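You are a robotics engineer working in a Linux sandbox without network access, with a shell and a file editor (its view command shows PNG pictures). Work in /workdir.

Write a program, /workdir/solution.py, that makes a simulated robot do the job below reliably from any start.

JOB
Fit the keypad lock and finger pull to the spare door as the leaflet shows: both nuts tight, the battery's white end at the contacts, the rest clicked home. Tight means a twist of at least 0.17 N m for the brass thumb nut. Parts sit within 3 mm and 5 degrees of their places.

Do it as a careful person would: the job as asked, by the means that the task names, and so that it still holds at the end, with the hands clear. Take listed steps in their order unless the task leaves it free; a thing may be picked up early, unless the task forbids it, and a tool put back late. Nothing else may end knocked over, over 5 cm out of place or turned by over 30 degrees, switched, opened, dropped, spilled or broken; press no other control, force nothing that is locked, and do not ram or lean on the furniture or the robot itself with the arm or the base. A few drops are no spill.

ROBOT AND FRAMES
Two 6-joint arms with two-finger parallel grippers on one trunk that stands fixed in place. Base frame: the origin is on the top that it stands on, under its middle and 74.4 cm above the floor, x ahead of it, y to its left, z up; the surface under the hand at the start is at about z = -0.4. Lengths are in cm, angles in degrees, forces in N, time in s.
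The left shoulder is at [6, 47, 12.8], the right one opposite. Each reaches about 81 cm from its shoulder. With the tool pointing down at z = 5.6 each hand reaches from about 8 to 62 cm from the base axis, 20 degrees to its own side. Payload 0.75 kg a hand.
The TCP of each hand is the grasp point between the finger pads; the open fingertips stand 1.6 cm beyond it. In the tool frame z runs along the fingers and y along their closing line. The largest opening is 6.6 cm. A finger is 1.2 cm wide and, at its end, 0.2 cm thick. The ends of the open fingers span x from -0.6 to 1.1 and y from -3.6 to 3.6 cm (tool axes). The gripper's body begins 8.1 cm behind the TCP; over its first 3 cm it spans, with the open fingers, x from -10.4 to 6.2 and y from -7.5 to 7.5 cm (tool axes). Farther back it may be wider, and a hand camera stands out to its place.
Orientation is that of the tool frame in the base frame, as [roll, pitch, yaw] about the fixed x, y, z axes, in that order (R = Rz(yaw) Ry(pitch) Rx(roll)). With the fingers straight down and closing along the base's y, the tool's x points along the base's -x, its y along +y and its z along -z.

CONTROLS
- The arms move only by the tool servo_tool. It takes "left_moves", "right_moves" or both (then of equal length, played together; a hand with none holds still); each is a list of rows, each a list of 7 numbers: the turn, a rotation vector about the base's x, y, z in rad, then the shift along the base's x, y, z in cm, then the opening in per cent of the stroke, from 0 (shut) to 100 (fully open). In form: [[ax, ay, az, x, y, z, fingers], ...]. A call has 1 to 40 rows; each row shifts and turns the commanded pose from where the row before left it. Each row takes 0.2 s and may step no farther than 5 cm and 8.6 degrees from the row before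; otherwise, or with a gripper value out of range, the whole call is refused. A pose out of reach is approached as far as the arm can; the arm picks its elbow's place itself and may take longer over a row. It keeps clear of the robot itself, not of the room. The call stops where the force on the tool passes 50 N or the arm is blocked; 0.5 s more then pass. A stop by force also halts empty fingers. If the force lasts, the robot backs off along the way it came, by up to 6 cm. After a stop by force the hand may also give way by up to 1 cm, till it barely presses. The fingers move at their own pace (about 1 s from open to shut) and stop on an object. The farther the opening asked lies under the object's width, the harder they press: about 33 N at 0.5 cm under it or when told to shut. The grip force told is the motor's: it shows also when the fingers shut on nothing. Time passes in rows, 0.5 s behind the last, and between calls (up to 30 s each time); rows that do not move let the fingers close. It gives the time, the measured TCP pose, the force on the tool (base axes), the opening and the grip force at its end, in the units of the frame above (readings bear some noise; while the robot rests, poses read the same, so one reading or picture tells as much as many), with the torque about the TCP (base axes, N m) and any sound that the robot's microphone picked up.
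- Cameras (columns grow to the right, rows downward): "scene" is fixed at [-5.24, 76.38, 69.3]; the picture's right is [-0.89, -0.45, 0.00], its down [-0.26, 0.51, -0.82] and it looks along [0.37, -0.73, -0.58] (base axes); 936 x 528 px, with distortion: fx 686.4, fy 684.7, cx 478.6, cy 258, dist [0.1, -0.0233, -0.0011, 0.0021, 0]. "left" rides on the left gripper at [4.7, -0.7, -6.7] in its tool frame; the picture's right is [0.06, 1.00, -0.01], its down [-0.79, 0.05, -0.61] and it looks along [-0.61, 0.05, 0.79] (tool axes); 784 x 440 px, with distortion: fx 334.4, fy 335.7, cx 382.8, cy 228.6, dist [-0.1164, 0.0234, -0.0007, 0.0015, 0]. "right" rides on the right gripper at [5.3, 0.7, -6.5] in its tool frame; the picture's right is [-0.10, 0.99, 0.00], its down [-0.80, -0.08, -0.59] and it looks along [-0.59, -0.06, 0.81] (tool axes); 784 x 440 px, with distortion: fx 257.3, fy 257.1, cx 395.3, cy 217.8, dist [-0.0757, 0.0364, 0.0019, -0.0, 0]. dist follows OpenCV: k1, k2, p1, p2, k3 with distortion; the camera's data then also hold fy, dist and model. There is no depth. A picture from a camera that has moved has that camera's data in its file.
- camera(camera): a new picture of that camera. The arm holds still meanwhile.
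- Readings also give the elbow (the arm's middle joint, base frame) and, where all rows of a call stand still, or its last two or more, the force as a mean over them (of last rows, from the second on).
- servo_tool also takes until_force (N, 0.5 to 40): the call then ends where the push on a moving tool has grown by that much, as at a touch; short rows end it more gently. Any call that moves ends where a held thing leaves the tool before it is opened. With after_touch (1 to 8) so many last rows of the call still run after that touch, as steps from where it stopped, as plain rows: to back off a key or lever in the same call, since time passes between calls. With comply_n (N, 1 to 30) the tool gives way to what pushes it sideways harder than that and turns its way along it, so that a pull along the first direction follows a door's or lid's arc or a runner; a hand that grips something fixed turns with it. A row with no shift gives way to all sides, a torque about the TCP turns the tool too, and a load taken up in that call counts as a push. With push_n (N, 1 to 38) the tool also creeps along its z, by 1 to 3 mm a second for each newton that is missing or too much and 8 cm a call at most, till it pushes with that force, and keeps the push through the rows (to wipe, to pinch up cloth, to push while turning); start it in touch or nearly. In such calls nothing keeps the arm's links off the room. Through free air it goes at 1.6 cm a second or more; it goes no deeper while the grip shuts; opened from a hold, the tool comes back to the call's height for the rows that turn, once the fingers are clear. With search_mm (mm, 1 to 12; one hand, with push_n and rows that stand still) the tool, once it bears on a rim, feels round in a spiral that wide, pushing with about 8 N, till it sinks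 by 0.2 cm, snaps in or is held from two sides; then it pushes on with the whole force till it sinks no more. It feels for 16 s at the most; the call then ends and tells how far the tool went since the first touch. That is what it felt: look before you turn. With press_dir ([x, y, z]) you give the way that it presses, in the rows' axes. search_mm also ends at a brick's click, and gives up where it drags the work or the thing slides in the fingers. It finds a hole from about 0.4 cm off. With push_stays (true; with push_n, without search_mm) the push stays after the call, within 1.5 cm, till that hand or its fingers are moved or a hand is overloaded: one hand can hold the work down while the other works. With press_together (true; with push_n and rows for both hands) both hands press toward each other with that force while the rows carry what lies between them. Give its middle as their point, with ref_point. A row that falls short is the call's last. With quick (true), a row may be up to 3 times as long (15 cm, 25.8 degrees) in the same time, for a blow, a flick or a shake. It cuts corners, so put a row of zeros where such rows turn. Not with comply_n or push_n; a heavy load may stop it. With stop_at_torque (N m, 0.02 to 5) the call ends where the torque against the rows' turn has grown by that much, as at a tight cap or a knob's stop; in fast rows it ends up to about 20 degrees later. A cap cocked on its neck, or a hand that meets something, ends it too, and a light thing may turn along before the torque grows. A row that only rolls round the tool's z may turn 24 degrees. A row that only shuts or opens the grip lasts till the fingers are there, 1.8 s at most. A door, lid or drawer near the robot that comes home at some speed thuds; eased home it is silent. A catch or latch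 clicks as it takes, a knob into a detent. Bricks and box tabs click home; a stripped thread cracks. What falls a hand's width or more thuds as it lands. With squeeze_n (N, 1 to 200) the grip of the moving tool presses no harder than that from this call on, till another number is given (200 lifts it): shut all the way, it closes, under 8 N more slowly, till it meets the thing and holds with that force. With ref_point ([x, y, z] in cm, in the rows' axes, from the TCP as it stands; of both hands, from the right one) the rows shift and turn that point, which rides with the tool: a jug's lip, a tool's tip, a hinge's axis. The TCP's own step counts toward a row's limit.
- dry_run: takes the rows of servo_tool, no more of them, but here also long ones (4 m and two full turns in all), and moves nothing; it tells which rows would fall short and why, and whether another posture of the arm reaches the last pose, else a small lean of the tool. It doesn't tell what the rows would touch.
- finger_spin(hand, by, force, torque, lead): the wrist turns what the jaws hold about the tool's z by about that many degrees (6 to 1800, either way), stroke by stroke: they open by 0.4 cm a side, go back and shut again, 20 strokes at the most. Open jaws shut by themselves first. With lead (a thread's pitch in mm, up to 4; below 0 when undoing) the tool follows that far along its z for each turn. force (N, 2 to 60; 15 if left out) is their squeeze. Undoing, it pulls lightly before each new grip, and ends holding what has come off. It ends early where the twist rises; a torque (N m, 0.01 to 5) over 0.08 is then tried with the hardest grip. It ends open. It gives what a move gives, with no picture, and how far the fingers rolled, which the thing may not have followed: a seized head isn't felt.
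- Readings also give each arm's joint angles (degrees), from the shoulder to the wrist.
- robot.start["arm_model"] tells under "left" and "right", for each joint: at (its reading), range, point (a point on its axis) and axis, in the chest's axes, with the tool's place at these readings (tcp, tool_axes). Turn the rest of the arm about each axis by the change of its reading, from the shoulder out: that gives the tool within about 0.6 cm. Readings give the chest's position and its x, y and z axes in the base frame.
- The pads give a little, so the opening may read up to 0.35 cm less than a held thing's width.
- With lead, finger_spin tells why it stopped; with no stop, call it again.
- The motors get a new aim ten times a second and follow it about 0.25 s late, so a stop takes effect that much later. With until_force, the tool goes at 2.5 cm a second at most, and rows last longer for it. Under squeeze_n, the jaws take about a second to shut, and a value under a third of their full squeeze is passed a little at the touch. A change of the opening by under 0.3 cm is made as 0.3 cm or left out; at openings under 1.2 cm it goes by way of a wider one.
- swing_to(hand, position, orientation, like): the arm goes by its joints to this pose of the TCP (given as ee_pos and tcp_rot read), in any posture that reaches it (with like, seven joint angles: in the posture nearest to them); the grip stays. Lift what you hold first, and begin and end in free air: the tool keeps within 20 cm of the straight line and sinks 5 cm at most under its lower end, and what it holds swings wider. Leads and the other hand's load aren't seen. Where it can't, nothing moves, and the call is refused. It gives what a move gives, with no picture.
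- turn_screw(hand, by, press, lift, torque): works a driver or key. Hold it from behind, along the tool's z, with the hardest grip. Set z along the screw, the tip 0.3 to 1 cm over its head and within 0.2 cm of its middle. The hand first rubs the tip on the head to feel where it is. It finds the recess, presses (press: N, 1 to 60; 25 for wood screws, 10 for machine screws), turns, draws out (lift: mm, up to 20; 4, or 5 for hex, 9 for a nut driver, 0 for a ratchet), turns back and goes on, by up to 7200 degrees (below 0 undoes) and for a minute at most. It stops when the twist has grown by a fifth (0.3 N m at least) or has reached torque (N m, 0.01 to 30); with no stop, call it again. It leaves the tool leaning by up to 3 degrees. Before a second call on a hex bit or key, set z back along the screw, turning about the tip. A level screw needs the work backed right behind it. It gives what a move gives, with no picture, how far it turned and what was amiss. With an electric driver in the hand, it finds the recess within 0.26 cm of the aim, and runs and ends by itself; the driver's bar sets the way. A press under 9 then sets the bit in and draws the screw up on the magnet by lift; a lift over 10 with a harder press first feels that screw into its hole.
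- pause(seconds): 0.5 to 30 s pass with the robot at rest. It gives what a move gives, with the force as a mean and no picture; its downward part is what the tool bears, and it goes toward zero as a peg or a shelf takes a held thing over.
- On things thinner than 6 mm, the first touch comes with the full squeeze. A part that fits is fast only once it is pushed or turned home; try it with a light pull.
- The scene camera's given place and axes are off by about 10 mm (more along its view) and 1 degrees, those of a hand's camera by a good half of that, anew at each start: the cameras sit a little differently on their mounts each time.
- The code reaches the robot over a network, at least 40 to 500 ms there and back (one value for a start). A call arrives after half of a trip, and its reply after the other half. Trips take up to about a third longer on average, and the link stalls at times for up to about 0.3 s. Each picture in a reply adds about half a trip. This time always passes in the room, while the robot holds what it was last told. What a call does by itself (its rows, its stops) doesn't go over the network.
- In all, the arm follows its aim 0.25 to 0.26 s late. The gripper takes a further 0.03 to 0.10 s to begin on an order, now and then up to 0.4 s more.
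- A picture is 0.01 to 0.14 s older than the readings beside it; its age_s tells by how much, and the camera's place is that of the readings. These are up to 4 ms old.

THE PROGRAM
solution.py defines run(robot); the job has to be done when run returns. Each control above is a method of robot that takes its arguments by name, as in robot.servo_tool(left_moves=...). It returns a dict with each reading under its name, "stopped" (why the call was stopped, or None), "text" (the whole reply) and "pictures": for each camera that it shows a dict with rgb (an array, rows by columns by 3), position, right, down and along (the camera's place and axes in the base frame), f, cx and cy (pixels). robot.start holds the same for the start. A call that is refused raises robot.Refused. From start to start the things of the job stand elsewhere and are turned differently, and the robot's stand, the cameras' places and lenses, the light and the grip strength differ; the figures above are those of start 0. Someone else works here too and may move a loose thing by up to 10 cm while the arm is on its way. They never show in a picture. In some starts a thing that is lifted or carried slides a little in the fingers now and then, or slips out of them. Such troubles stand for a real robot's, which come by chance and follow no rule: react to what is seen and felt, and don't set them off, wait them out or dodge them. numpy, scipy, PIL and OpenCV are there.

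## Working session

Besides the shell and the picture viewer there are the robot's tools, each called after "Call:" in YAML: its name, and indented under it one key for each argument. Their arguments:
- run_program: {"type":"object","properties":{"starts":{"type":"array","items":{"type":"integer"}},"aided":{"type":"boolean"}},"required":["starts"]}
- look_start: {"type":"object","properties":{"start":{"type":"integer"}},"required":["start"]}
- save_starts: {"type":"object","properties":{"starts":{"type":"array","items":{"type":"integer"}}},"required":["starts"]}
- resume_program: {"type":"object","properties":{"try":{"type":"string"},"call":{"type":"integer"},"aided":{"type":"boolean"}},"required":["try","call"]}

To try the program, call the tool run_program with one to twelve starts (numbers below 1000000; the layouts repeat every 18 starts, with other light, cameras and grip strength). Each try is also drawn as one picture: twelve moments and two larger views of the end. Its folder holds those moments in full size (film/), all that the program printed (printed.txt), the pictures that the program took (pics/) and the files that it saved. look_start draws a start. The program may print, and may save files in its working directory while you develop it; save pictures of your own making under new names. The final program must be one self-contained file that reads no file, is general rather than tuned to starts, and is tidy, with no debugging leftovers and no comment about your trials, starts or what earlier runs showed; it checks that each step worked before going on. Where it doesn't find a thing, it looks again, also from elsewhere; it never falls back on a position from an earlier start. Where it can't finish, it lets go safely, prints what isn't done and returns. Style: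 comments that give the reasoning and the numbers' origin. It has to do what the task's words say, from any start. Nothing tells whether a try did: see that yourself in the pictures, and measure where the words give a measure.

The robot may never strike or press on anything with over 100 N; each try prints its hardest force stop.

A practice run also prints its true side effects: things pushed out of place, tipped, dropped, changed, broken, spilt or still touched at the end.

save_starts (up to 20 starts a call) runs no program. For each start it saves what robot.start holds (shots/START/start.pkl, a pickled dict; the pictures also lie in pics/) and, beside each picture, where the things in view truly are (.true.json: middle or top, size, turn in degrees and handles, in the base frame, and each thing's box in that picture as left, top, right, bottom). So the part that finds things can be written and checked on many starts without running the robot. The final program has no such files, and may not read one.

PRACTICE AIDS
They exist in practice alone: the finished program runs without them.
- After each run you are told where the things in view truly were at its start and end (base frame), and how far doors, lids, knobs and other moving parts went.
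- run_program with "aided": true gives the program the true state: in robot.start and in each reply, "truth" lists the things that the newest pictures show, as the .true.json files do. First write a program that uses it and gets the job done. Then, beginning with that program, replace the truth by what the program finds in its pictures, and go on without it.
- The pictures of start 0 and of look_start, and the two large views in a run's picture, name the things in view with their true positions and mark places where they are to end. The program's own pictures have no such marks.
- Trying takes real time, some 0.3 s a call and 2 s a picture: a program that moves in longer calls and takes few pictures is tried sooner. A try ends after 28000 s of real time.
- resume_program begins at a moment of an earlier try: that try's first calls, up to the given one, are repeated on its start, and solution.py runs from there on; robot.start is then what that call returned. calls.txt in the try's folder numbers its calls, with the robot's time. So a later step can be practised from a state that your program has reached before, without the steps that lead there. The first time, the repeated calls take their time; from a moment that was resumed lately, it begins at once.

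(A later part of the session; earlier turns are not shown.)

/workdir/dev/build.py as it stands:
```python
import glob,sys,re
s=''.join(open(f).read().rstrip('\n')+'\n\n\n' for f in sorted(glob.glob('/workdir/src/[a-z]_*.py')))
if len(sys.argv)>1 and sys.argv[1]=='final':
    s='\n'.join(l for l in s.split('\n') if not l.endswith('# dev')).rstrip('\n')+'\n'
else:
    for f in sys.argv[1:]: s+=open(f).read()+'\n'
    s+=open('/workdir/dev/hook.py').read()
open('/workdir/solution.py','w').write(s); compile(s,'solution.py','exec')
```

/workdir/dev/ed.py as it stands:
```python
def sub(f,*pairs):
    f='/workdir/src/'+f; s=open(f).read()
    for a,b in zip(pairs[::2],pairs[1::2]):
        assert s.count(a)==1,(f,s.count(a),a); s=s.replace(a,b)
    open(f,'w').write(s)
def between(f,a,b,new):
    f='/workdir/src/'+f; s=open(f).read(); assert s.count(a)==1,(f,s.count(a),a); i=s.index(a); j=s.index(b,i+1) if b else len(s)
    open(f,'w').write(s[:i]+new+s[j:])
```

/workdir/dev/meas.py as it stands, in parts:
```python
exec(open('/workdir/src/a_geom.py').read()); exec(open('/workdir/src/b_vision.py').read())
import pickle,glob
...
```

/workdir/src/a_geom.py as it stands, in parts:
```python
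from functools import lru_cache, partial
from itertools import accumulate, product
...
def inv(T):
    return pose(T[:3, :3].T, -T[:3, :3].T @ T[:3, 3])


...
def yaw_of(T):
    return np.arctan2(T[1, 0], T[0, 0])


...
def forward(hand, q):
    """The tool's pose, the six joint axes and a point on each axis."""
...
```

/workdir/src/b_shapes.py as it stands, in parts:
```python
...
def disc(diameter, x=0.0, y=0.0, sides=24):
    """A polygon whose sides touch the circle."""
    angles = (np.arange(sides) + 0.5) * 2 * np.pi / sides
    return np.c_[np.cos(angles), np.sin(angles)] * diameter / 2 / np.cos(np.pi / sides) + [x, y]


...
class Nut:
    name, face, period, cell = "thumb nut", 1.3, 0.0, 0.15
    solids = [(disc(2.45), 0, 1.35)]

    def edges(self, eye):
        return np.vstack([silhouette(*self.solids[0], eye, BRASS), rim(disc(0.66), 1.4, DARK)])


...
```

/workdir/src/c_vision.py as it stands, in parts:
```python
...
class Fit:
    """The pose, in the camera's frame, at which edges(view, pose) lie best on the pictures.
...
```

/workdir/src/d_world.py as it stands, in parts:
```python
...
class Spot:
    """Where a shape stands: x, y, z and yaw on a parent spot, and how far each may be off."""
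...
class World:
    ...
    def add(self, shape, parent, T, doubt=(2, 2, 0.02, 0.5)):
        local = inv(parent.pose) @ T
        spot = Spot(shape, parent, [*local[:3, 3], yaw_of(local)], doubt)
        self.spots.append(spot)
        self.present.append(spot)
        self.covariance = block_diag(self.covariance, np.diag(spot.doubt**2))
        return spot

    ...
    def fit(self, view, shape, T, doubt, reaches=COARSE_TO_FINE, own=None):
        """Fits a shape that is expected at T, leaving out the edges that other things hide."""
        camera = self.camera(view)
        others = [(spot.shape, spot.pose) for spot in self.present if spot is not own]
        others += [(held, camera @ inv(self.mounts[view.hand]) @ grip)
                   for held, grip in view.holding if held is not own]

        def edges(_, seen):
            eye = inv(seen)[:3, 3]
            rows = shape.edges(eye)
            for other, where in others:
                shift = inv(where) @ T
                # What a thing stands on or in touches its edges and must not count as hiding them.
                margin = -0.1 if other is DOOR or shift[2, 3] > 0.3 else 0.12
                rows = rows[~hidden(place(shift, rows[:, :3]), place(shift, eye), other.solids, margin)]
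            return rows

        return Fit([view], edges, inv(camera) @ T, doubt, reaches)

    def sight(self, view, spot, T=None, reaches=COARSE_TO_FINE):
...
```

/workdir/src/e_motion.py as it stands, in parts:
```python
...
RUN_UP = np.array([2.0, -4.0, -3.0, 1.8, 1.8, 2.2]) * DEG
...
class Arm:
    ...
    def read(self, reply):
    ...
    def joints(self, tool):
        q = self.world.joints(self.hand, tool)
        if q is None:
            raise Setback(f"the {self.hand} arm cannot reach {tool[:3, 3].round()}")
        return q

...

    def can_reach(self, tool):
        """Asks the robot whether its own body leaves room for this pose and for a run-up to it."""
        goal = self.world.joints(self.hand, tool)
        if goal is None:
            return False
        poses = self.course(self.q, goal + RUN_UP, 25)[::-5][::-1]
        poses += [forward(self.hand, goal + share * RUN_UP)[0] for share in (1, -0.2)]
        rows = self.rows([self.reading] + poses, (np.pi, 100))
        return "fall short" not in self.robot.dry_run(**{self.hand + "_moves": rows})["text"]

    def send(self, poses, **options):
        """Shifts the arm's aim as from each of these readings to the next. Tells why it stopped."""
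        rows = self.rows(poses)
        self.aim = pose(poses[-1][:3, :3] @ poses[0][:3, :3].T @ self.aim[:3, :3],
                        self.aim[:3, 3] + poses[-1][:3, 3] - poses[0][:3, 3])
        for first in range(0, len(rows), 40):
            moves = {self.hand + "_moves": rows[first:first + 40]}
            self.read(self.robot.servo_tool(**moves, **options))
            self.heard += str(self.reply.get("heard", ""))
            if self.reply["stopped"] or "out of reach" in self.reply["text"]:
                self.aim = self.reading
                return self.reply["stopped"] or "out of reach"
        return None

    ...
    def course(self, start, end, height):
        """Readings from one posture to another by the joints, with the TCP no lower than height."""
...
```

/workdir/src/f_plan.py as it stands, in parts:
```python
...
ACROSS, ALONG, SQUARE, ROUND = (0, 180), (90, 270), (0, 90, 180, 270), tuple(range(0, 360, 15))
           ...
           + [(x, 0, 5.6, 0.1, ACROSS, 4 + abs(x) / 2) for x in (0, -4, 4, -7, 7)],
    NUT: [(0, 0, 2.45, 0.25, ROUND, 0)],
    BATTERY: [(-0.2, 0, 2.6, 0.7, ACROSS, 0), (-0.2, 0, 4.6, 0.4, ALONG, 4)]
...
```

View /workdir/dev/m.jpg

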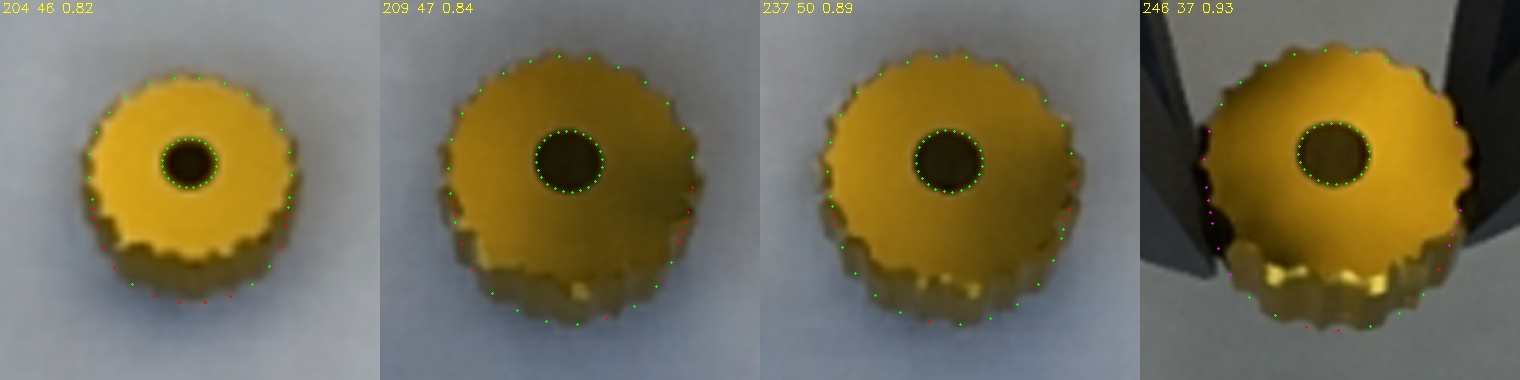

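```bash
cd /workdir; python - <<'E'
exec(open('dev/ed.py').read())
between('e_motion.py','    def can_reach','    def send','''    def can_reach(self, tool):
        """Asks the robot whether its own body leaves room for this pose and for a run-up to it."""
        goal = self.world.joints(self.hand, tool)
        if goal is None:
            return False
        poses = self.course(self.q, goal + RUN_UP, 0)[::-5][::-1][1:]
        poses += [forward(self.hand, goal + share * RUN_UP)[0] for share in (1, -0.2)]
        rows = self.rows([self.reading] + poses, (np.pi, 100))
        text = self.robot.dry_run(**{self.hand + "_moves": rows})["text"]
        short = re.findall(r"\\d+", text.partition("(")[0])
        return "robot's body" not in text or int(short[-1]) < len(rows) - 1

''')
sub('a_geom.py','from functools','import re\nfrom functools')
sub('b_shapes.py','''    solids = [(disc(2.45), 0, 1.35)]''','''    solids = [(disc(2.5), 0.15, 1.4)]''')
sub('d_world.py','''        return Fit([view], edges, inv(camera) @ T, doubt, reaches)
''','''        turns = [1, 1, 1 if shape.period else 1e-4, 1, 1, 1]
        fit = Fit([view], edges, inv(camera) @ T, np.multiply(doubt, turns), reaches)
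        fit.root = fit.root * turns
        return fit
''','''        spot = Spot(shape, parent, [*local[:3, 3], yaw_of(local)], doubt)
''','''        doubt = [*doubt[:3], doubt[3] if shape.period else 1e-4]
        spot = Spot(shape, parent, [*local[:3, 3], yaw_of(local)], doubt)
''')
sub('f_plan.py','NUT: [(0, 0, 2.45, 0.25, ROUND, 0)]','NUT: [(0, 0, 2.5, 0.45, ROUND, 0)]')
E
python dev/build.py
```

```text
(no output)
```

Call:
run_program:
  starts: [4,8]
  aided: true

```text
start 4: the program ran to its end; ended at 1446 s after 624 calls; force stops 1, the hardest at 50 N; side effects: none; picture: runs/018_start4/film.png
truly, at the start (base frame, cm): lock plate middle [3.3, 30.0, 1.3], turned 71.0 degrees; blue finger pull middle [33.8, -32.7, 0.1], turned -142.0 degrees; brass thumb nut middle [16.9, -26.1, -0.2], turned -14.0 degrees; brass thumb nut middle [33.4, -18.4, -0.2], turned -9.0 degrees; green block battery middle [42.5, 33.7, -0.1], turned -15.0 degrees; keypad cover middle [31.4, 49.0, 0.6], turned 30.0 degrees; silver lock knob middle [12.1, -12.8, 0.3], turned -113.0 degrees; red master key middle [20.8, -31.8, 1.7], turned 97.0 degrees; keypad lock leaflet middle [60.2, 32.0, 11.8], turned -87.0 degrees; key stand middle [20.8, -31.8, 0.0], turned -83.0 degrees
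truly, at the end (base frame, cm): lock plate middle [30.1, 14.6, 5.1], turned -84.0 degrees; blue finger pull middle [30.9, 7.1, 2.4], turned -84.0 degrees; brass thumb nut middle [36.4, 10.3, 3.6], turned -121.0 degrees; keypad cover middle [30.1, 14.6, 4.7], turned -84.0 degrees; silver lock knob middle [26.8, 14.2, 7.5], turned -81.0 degrees; red master key middle [26.8, 14.3, 9.7], turned -84.0 degrees; key stand middle [17.7, -0.1, 3.8], turned 7.0 degrees; keypad lock leaflet middle [60.2, 32.0, 11.8], turned -87.0 degrees

start 8: the program ran to its end; ended at 1327 s after 618 calls; force stops 0; side effects: lock nut1 was turned back after it was tightened; picture: runs/018_start8/film.png
truly, at the start (base frame, cm): lock plate middle [39.3, 25.0, 2.2], turned -101.0 degrees; blue finger pull middle [32.2, -25.1, 1.0], turned -91.0 degrees; brass thumb nut middle [2.2, -17.8, 0.7], turned 104.0 degrees; brass thumb nut middle [14.0, -25.9, 0.7], turned 22.0 degrees; green block battery middle [11.7, -15.0, 0.8], turned 0.0 degrees; keypad cover middle [19.9, 30.3, 1.5], turned -35.0 degrees; silver lock knob middle [51.0, 33.6, 1.2], turned 10.0 degrees; red master key middle [32.5, -40.7, 2.6], turned 91.0 degrees; key stand middle [32.5, -40.7, 0.9], turned -94.0 degrees; keypad lock leaflet middle [70.5, 13.5, 13.6], turned -97.0 degrees
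truly, at the end (base frame, cm): lock plate middle [37.7, 8.7, 6.0], turned -97.0 degrees; blue finger pull middle [36.8, 1.3, 3.3], turned 83.0 degrees; keypad cover middle [37.7, 8.7, 5.6], turned -97.0 degrees; silver lock knob middle [34.3, 9.2, 8.4], turned -95.0 degrees; red master key middle [34.3, 9.2, 10.5], turned -97.0 degrees; key stand middle [22.4, -0.6, 4.7], turned -6.0 degrees; keypad lock leaflet middle [70.5, 13.5, 13.6], turned -97.0 degrees
```

```bash
cd /workdir; grep -v "dry_run\|settle\|weak\|again\|   hover [0-9]" runs/018_start8/log.txt | sed -n '/== thumb/,$p' | cut -c1-330
```

```text
[215 402s] == thumb nut
[216 402s]  fetch thumb nut right False [ 13.64 -25.66  -0.18] [0.04 0.14 2.03] r[ 0.  0. 75.]
[231 431s]    at grasp [ 0.1  -0.02 -0.01] r[ 0.2  0.1 -0.2] [-0.2  1.5  2.5] truth-est [ 0.44 -0.16  0.26] yaw -0.0 tilt 0
[232 433s]    shut 2.35 [ 0.15 -0.03  0.05] r[ 0.2  0.3 -0.1] [-0.54 -0.17  2.51]
[237 441s]    grip 38 0.95 change [ 0.08  0.05 -0.11] r[-1.6  0.3 -0. ]
[240 449s]    put [ 0.02  0.   -0.07] r[-0.1 -0.3 -0.1] [0.5 0.2 1.9]
[244 454s]  fetch thumb nut left True [21.9  -0.79  3.74] [ 0.08 -0.13  2.03] r[  0.   0. -60.]
[260 485s]    at grasp [-0.02  0.    0.01] r[ 0.1 -0.4  0.2] [-0.3 -0.6  1.6] truth-est [ 0.51 -0.06  0.07] yaw -0.0 tilt 0
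[261 487s]    shut 2.38 [0.06 0.08 0.22] r[ 0.1 -0.   0.3] [-1.56  2.46  1.4 ]
[268 496s]    grip 31 0.76 change [-0.01 -0.01 -0.1 ] r[ 1.8  2.1 -0. ]
[271 501s]    grip 33 0.80 change [ 0.01 -0.06 -0.08] r[-0.1  1.  -0. ]
[281 530s]    hover [0.04 0.03 1.32] r[0.2 0.1 0.2] [-1.3  0.7  0.5]
[282 532s]    down1 [ 0.05 -0.03  1.03] r[ 0.  -0.1  0.2] [-0.7  0.2 11.7]
[283 533s]    down2 [0.01 0.05 0.44] r[0.  0.1 0.2] [-2.   0.8 10.2]
[285 534s]    grip 34 0.83 change [ 0.08 -0.11 -0.13] r[1.4 1.3 0. ]
[285 534s]    down2 [ 0.11 -0.05  0.32] r[1.5 1.3 0.2] truth-est [ 0.5  -0.01  0.36] yaw 0.0 tilt 0
[286 536s]    pushed 8 [ 0.1  -0.05  0.31] r[1.4 1.3 0.1] [ 0.71 -1.28 11.56]
[289 539s]    grip 37 0.90 change [ 0.08 -0.12 -0.12] r[-0.6 -0.4 -0. ]
[289 539s]    relaxed [ 0.18 -0.15  0.21] r[0.8 0.9 0. ] truth-est [0.43 0.1  0.47] yaw -0.0 tilt 0
[290 609s]       > finger_spin {'hand': 'left', 'by': 1800, 'force': 20, 'torque': 0.25, 'lead': 1.0} fingers rolled: 142.0 | strokes: 4 | stopped: the grip shut on nothing
[290 609s]    spun [-0.48 -0.54 -0.76] r[  12.4   -3.1 -166.8] [-1.17 -0.77  3.23] [  58.64   21.17   92.87   -0.96   60.77 -174.81]
[291 611s]       > finger_spin {'hand': 'left', 'by': 1800, 'force': 20, 'torque': 0.25, 'lead': 1.0} fingers rolled: 0.0 | strokes: 0 | stopped: the jaws are shut, and hold nothing
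[291 611s]    spun [-0.49 -0.55 -0.76] r[  12.3   -3.5 -166.8] [ 0.09 -1.8   3.82] [  58.57   21.07   93.04   -0.76   60.53 -174.99]
[292 614s]       > finger_spin {'hand': 'left', 'by': 1800, 'force': 20, 'torque': 0.25, 'lead': 1.0} fingers rolled: 0.0 | strokes: 0 | stopped: the jaws are shut, and hold nothing
[292 614s]    spun [-0.49 -0.55 -0.76] r[  12.4   -3.4 -166.8] [ 0.23 -1.95  3.27] [  58.59   21.07   93.03   -0.82   60.54 -174.95]
[293 616s]       > finger_spin {'hand': 'left', 'by': 1800, 'force': 20, 'torque': 0.25, 'lead': 1.0} fingers rolled: 0.0 | strokes: 0 | stopped: the jaws are shut, and hold nothing
[293 616s]    spun [-0.49 -0.56 -0.75] r[  12.4   -3.5 -166.8] [ 0.59 -3.66  3.37] [  58.6    21.07   93.02   -0.82   60.55 -174.94]
[307 644s]   seated thumb nut [-0.05  0.54 -0.25 -0.  ] truth-est [ 0.6  -0.62  0.81] yaw -0.0 tilt 0
[307 644s] == thumb nut
[308 644s]  fetch thumb nut right False [  1.79 -17.56  -0.23] [-0.04  0.14  2.03] r[  0.   0. 105.]
[319 668s]    at grasp [-0.06 -0.04  0.06] r[-0.1  0.1 -0. ] [-1.2  0.8  0.8] truth-est [ 0.37 -0.14  0.3 ] yaw 0.0 tilt 0
[320 669s]    shut 2.38 [-0.07 -0.37  0.07] r[ 0.2 -0.1  0.2] [1.07 1.67 4.63]
[324 679s]    grip 38 0.95 change [ 0.05  0.05 -0.07] r[-0.2  0.5  0. ]
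[327 687s]    put [ 0.05 -0.01 -0.34] r[0.  0.1 0.3] [0.2 1.3 1.3]
[331 691s]  fetch thumb nut left True [21.92 -0.84  3.7 ] [ 0.13 -0.08  2.03] r[  0.   0. -30.]
[344 716s]    at grasp [-0.    0.   -0.01] r[-0.2 -0.2  0.1] [-0.3 -0.5  1.4] truth-est [ 0.51 -0.08  0.1 ] yaw -0.0 tilt 0
[345 717s]    shut 2.36 [ 0.06 -0.    0.14] r[-0.2  0.1  0.2] [-1.21  2.2   1.74]
[350 725s]    grip 17 0.41 change [ 0.04 -0.   -0.11] r[ 1.3  2.8 -0. ]
[354 732s]    grip 19 0.46 change [-0.01 -0.02 -0.1 ] r[0.2 3.5 0. ]
[356 738s]    hover [-0.03  0.02  1.37] r[-0.  -0.1  0.2] [ 0.5 -1.3  0.6]
[357 740s]    down1 [-0.01  0.14  0.53] r[ 0.1 -0.1  0.3] [-2.3  2.3  1.4]
[358 742s]    down2 [0.   0.13 0.51] r[-0.1 -0.2  0.1] [ 0.3 -2.  13.2]
[360 743s]    grip 32 0.78 change [ 0.04 -0.06 -0.05] r[0.1 3.8 0. ]
[360 743s]    down2 [0.05 0.07 0.45] r[0.1 3.6 0.1] truth-est [ 0.48 -0.2   0.23] yaw 0.0 tilt 0
[361 745s]    pushed 8 [0.04 0.06 0.44] r[0.  3.5 0. ] [-2.7   1.71 10.74]
[364 747s]    grip 32 0.78 change [ 0.01 -0.02 -0.03] r[0.  0.8 0. ]
[364 747s]    relaxed [0.06 0.06 0.42] r[0.2 4.5 0. ] truth-est [ 0.47 -0.18  0.26] yaw 0.0 tilt 0
[365 777s]       > finger_spin {'hand': 'left', 'by': 1800, 'force': 20, 'torque': 0.25, 'lead': 1.0} fingers rolled: 194.0 | strokes: 5 | stopped: the arm has no room for the strokes
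[365 777s]    spun [-0.13  0.31  0.44] r[ -5.3  -2.7 177.2] [ 0.7 -0.9  0.4] [  45.43   41.74   55.72    2.14   81.63 -174.99]
[366 800s]       > finger_spin {'hand': 'left', 'by': 1800, 'force': 20, 'torque': 0.25, 'lead': 1.0} fingers rolled: 3.0 | strokes: 3 | stopped: the arm has no room for the strokes
[366 800s]    spun [-0.24  0.4   0.36] r[ -5.8  -4.2 176.6] [-2.4  3.1 -0.3] [  45.83   41.74   55.89    1.16   81.82 -174.95]
[367 862s]       > finger_spin {'hand': 'left', 'by': 1800, 'force': 20, 'torque': 0.25, 'lead': 1.0} fingers rolled: 3.0 | strokes: 3
[367 862s]    spun [ 0.81  1.46 -0.07] r[ -5.8  -7.5 176.8] [-0.86  5.49  3.88] [  44.95   43.62   53.39   -0.56   83.71 -175.39]
[368 893s]       > finger_spin {'hand': 'left', 'by': 1800, 'force': 20, 'torque': 0.25, 'lead': 1.0} fingers rolled: 3.0 | strokes: 3 | stopped: the arm has no room for the strokes
[368 893s]    spun [-0.24  0.45 -0.15] r[ -5.3  -7.9 175.3] [ 0.   1.  -0.4] [  46.51   43.65   53.5    -0.6    84.09 -175.25]
[380 919s]   seated thumb nut [-0.01  0.37 -0.06  0.  ] truth-est [ 0.51 -0.52  0.52] yaw -0.0 tilt 0
[380 919s] == battery
[381 919s]  fetch battery left True [ 11.34 -14.86  -0.13] [-0.14 -0.    2.43] r[ 18.8  -0.  179. ]
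[393 943s]    at grasp [ 0.05  0.05 -0.02] r[0.1 0.1 0. ] [-1.7 10.7  0. ] truth-est [0.43 0.02 0.18] yaw 0.3 tilt 0
[394 945s]    shut 2.53 [ 0.    0.18 -0.05] r[-0.3  0.   0.2] [-1.47 12.01  0.27]
[401 958s]    grip 41 0.71 change [-0.04 -0.03 -0.12] r[ 0.5 -1.6 -0.2]
[405 966s]    grip 41 0.71 change [-0.   -0.01 -0.  ] r[-0.1 -0.   0.1]
[406 969s]    hover [0.01 0.05 0.76] r[ 0.3  0.2 -0. ] [-1.1  0.4  0.4]
[407 971s]    down1 [0.01 0.03 0.12] r[ 0.2  0.2 -0.1] [-0.6  0.7  1.2]
[408 972s]    down2 [ 0.02 -0.01  0.08] r[-0.1 -0.2 -0.2] [ 2.8 -3.7 11.1]
[410 973s]    grip 38 0.66 change [-0. -0. -0.] r[-0.1 -0.   0.1]
[410 973s]    down2 [ 0.   -0.03  0.07] r[-0.3 -0.2 -0.3] truth-est [ 0.54 -0.19 -0.08] yaw -0.1 tilt 2
[411 976s]    pushed 8 [ 0.01 -0.01  0.05] r[-0.5 -0.4 -0.2] [ 3.94 -4.34 12.81]
[412 977s]    pushed 16 [-0.03  0.    0.01] r[-0.6 -0.4 -0.2] [-0.93  0.82 17.41]
[413 979s]       > servo_tool {} heard: snap
[413 979s]    pushed 24 [-0.06 -0.02 -0.12] r[-0.6 -0.5 -0.3] [-2.44  1.37 24.63]
[416 981s]    grip 38 0.68 change [-0.01  0.   -0.  ] r[ 0.3 -0.7 -0.1]
[416 981s]    relaxed [-0.07  0.01 -0.07] r[-0.3 -1.2 -0.3] truth-est [ 0.51 -0.14  0.06] yaw -0.0 tilt 0
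[428 1005s]   seated battery [-0. -0. -0.  0.] truth-est [ 0.44 -0.11  0.05] yaw -0.4 tilt 0
[428 1005s] == keypad cover
[429 1005s]  fetch keypad cover left True [19.   30.5  -0.12] [0.15 0.   2.78] r[0. 0. 0.]
[439 1023s]    at grasp [-0.19  0.08  0.05] r[0.2 0.3 0.2] [-0.6 -1.2  1.5] truth-est [ 0.71 -0.1   0.07] yaw -0.3 tilt 0
[440 1024s]    shut 5.51 [-0.2   0.11  0.15] r[-0.   0.3  0.2] [-1.52 -0.17  4.34]
[446 1035s]    grip 143 0.86 change [0.02 0.   0.05] r[ 0.  -0.4  0.2]
[450 1043s]    grip 144 0.87 change [-0.01  0.    0.01] r[-0.  0. -0.]
[456 1060s]    hover [-0.01 -0.02  2.1 ] r[-0.1 -0.2  0.1] [-1.1  0.1  0.6]
[457 1062s]    down1 [0.02 0.06 1.3 ] r[-0.  -0.2 -0. ] [-0.3 -0.5  0.9]
[458 1064s]    down2 [0.11 0.05 0.26] r[-0.3 -0.3 -0.1] [ 0.  -2.1 12.4]
[460 1066s]    grip 145 0.88 change [ 0.02  0.   -0.01] r[-0.  0.  0.]
[460 1066s]    down2 [0.13 0.04 0.25] r[-0.3 -0.3 -0.1] truth-est [ 0.44 -0.23 -0.12] yaw -0.2 tilt 0
[461 1068s]    pushed 8 [0.12 0.05 0.25] r[-0.3 -0.3 -0.2] [ 0.34 -1.4  11.73]
[462 1070s]       > servo_tool {} heard: snap
[462 1070s]    pushed 16 [0.06 0.02 0.14] r[-0.2 -0.1 -0.3] [-1.96  0.49 17.36]
[465 1072s]    grip 152 0.94 change [ 0.02 -0.   -0.  ] r[-0.  -0.3  0. ]
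[465 1072s]    relaxed [0.09 0.04 0.17] r[-0.1 -0.4 -0.3] truth-est [ 0.48 -0.13 -0.04] yaw -0.0 tilt 0
[477 1085s]   seated keypad cover [ 0.03  0.07  0.17 -0.  ] truth-est [ 0.53 -0.15 -0.06] yaw -0.1 tilt 0
[477 1085s] == knob
[478 1085s]  fetch knob left True [50.4 34.1 -0.1] [0.   0.15 2.48] r[ 0.  0. 90.]
[496 1118s]    at grasp [0.06 0.04 0.  ] r[-0.  -0.1 -0. ] [-0.7 -0.6  2.8] truth-est [ 0.41 -0.5   0.14] yaw 0.3 tilt 0
[497 1119s]    shut 3.08 [0.12 0.14 0.11] r[-0.2  0.2  0.1] [ 0.44 -0.56  4.41]
[504 1133s]    grip 44 1.00 change [-0.    0.03  0.03] r[-0.3 -0.1  5.5]
[508 1140s]    grip 44 1.00 change [-0.   -0.02  0.02] r[-0.2 -0.   2.8]
[512 1152s]    hover [0.04 0.   1.44] r[ 0.3 -0.   0.1] [ 0.  -0.5  1.9]
[513 1154s]    down1 [ 0.05 -0.03  0.92] r[0.4 0.1 0. ] [-2.5  1.7  3.1]
[514 1156s]    down2 [-0.05  0.15  0.2 ] r[ 0.6  0.  -0. ] [ 1.7 -2.2 12.7]
[516 1157s]    grip 44 1.00 change [-0.01  0.    0.01] r[0.1 0.1 1.3]
[516 1157s]    down2 [-0.06  0.15  0.22] r[0.7 0.2 1.3] truth-est [0.54 0.06 0.08] yaw 0.4 tilt 1
[517 1159s]    pushed 8 [-0.03  0.13  0.22] r[0.6 0.1 1.3] [-0.96 -0.36 10.21]
[518 1161s]    pushed 16 [-0.    0.13  0.18] r[0.5 0.  1.2] [ 0.58 -1.77 17.14]
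[519 1163s]       > servo_tool {} heard: snap
[519 1163s]    pushed 24 [-0.01  0.15  0.07] r[ 0.3 -0.   0.8] [-1.71  0.76 23.39]
[522 1165s]    grip 43 1.00 change [-0.01 -0.01  0.01] r[-0.6  0.1  0.7]
[522 1165s]    relaxed [-0.04  0.11  0.14] r[-0.5 -0.1  1.4] truth-est [0.55 0.02 0.16] yaw 0.3 tilt 0
[534 1179s]   seated knob [-0.08 -0.1  -0.01  0.01] truth-est [ 0.68 -0.02  0.37] yaw 1.2 tilt 0
[535 1179s]  fetch key stand right False [ 32.4  -40.57  -0.17] [0.15 0.   1.98] r[0. 0. 0.]
[546 1202s]    at grasp [-0.12 -0.04 -0.06] r[ 0.   0.2 -0.2] [0.6 0.4 2.3] truth-est [ 0.3  -0.11  0.1 ] yaw -0.7 tilt 0
[547 1204s]    shut 4.36 [-0.11 -0.04 -0.01] r[ 0.   0.1 -0.2] [1.26 0.07 4.3 ]
[552 1214s]    grip 49 0.92 change [-0.02 -0.02  0.12] r[-0.1  0.2 -0.2]
[555 1222s]    put [-0.02 -0.03  0.03] r[ 0.1 -0.4 -0.2] [-0.5 -0.3  1.6]
[558 1226s] == key
[559 1226s]  fetch key left True [21.93 -0.86  4.55] [-0.15  0.    3.68] r[  0.   0. 180.]
[578 1261s]    at grasp [-0.04  0.04 -0.08] r[-0.4 -0.1  0.4] [-0.6 -0.2  2.1] truth-est [ 0.46 -0.02  0.03] yaw -0.5 tilt 0
[579 1263s]    shut 0.48 [0.05 0.09 0.03] r[-0.2  0.   0.4] [-1.09  1.1   2.45]
[584 1272s]    grip 16 0.64 change [-0.01  0.01 -0.13] r[-0.   1.7  0.2]
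[588 1280s]    grip 25 0.96 change [-0.08  0.   -0.1 ] r[ 0.   0.7 -0. ]
[591 1289s]    hover [ 0.   -0.02  1.56] r[-0.2 -0.  -0.1] [ 0.5 -2.4  5.9]
[592 1291s]    down1 [ 0.   -0.    1.54] r[ 0.2  0.3 -0.2] [-0.6 -0.1 15.5]
[593 1292s]    down2 [-0.02  0.05  1.53] r[ 0.6  0.6 -0.2] [-2.2  1.2 18.7]
[595 1293s]    grip 24 0.89 change [-0.06 -0.   -0.05] r[-0.2  0.6 -0.3]
[595 1293s]    down2 [-0.12  0.05  1.48] r[ 0.5  1.3 -0.5] truth-est [ 0.42 -0.08 -0.01] yaw -0.4 tilt 2
[597 1301s]    search [-0.34 -0.09  0.5 ] r[ 0.6  1.5 -0.3] [ 0.26 -0.6   9.21]
[599 1302s]    grip 21 0.81 change [-0.04 -0.   -0.03] r[0.3 0.6 0.3]
[600 1304s]    pushed 8 [-0.34  0.02  0.26] r[1.1 2.2 0.1] [ 0.38 -0.08  6.3 ]
[601 1306s]    pushed 16 [-0.31  0.01  0.2 ] r[1.2 2.3 0.1] [ 1.61 -0.74 14.77]
[602 1308s]    pushed 24 [-0.32  0.04  0.19] r[ 1.2  2.5 -0. ] [ 3.1  -2.1  23.92]
[603 1309s]    pushed 32 [-0.31  0.05  0.17] r[1.3 2.5 0. ] [ 2.99 -2.   30.98]
[604 1311s]    pushed 40 [-0.26  0.08  0.1 ] r[ 1.1  2.7 -0.2] [ 5.24 -3.91 40.01]
[607 1314s]    grip 22 0.85 change [-0.03  0.   -0.01] r[-0.2 -0.1 -0.1]
[607 1314s]    relaxed [-0.36  0.07  0.02] r[ 1.   2.7 -0.1] truth-est [ 0.26 -0.04  0.09] yaw -0.6 tilt 1
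[618 1326s]   seated key [-0.21  0.08 -0.08 -0.  ] truth-est [ 0.38 -0.04  0.17] yaw -0.4 tilt 0
[618 1326s] cpu 134.42
```

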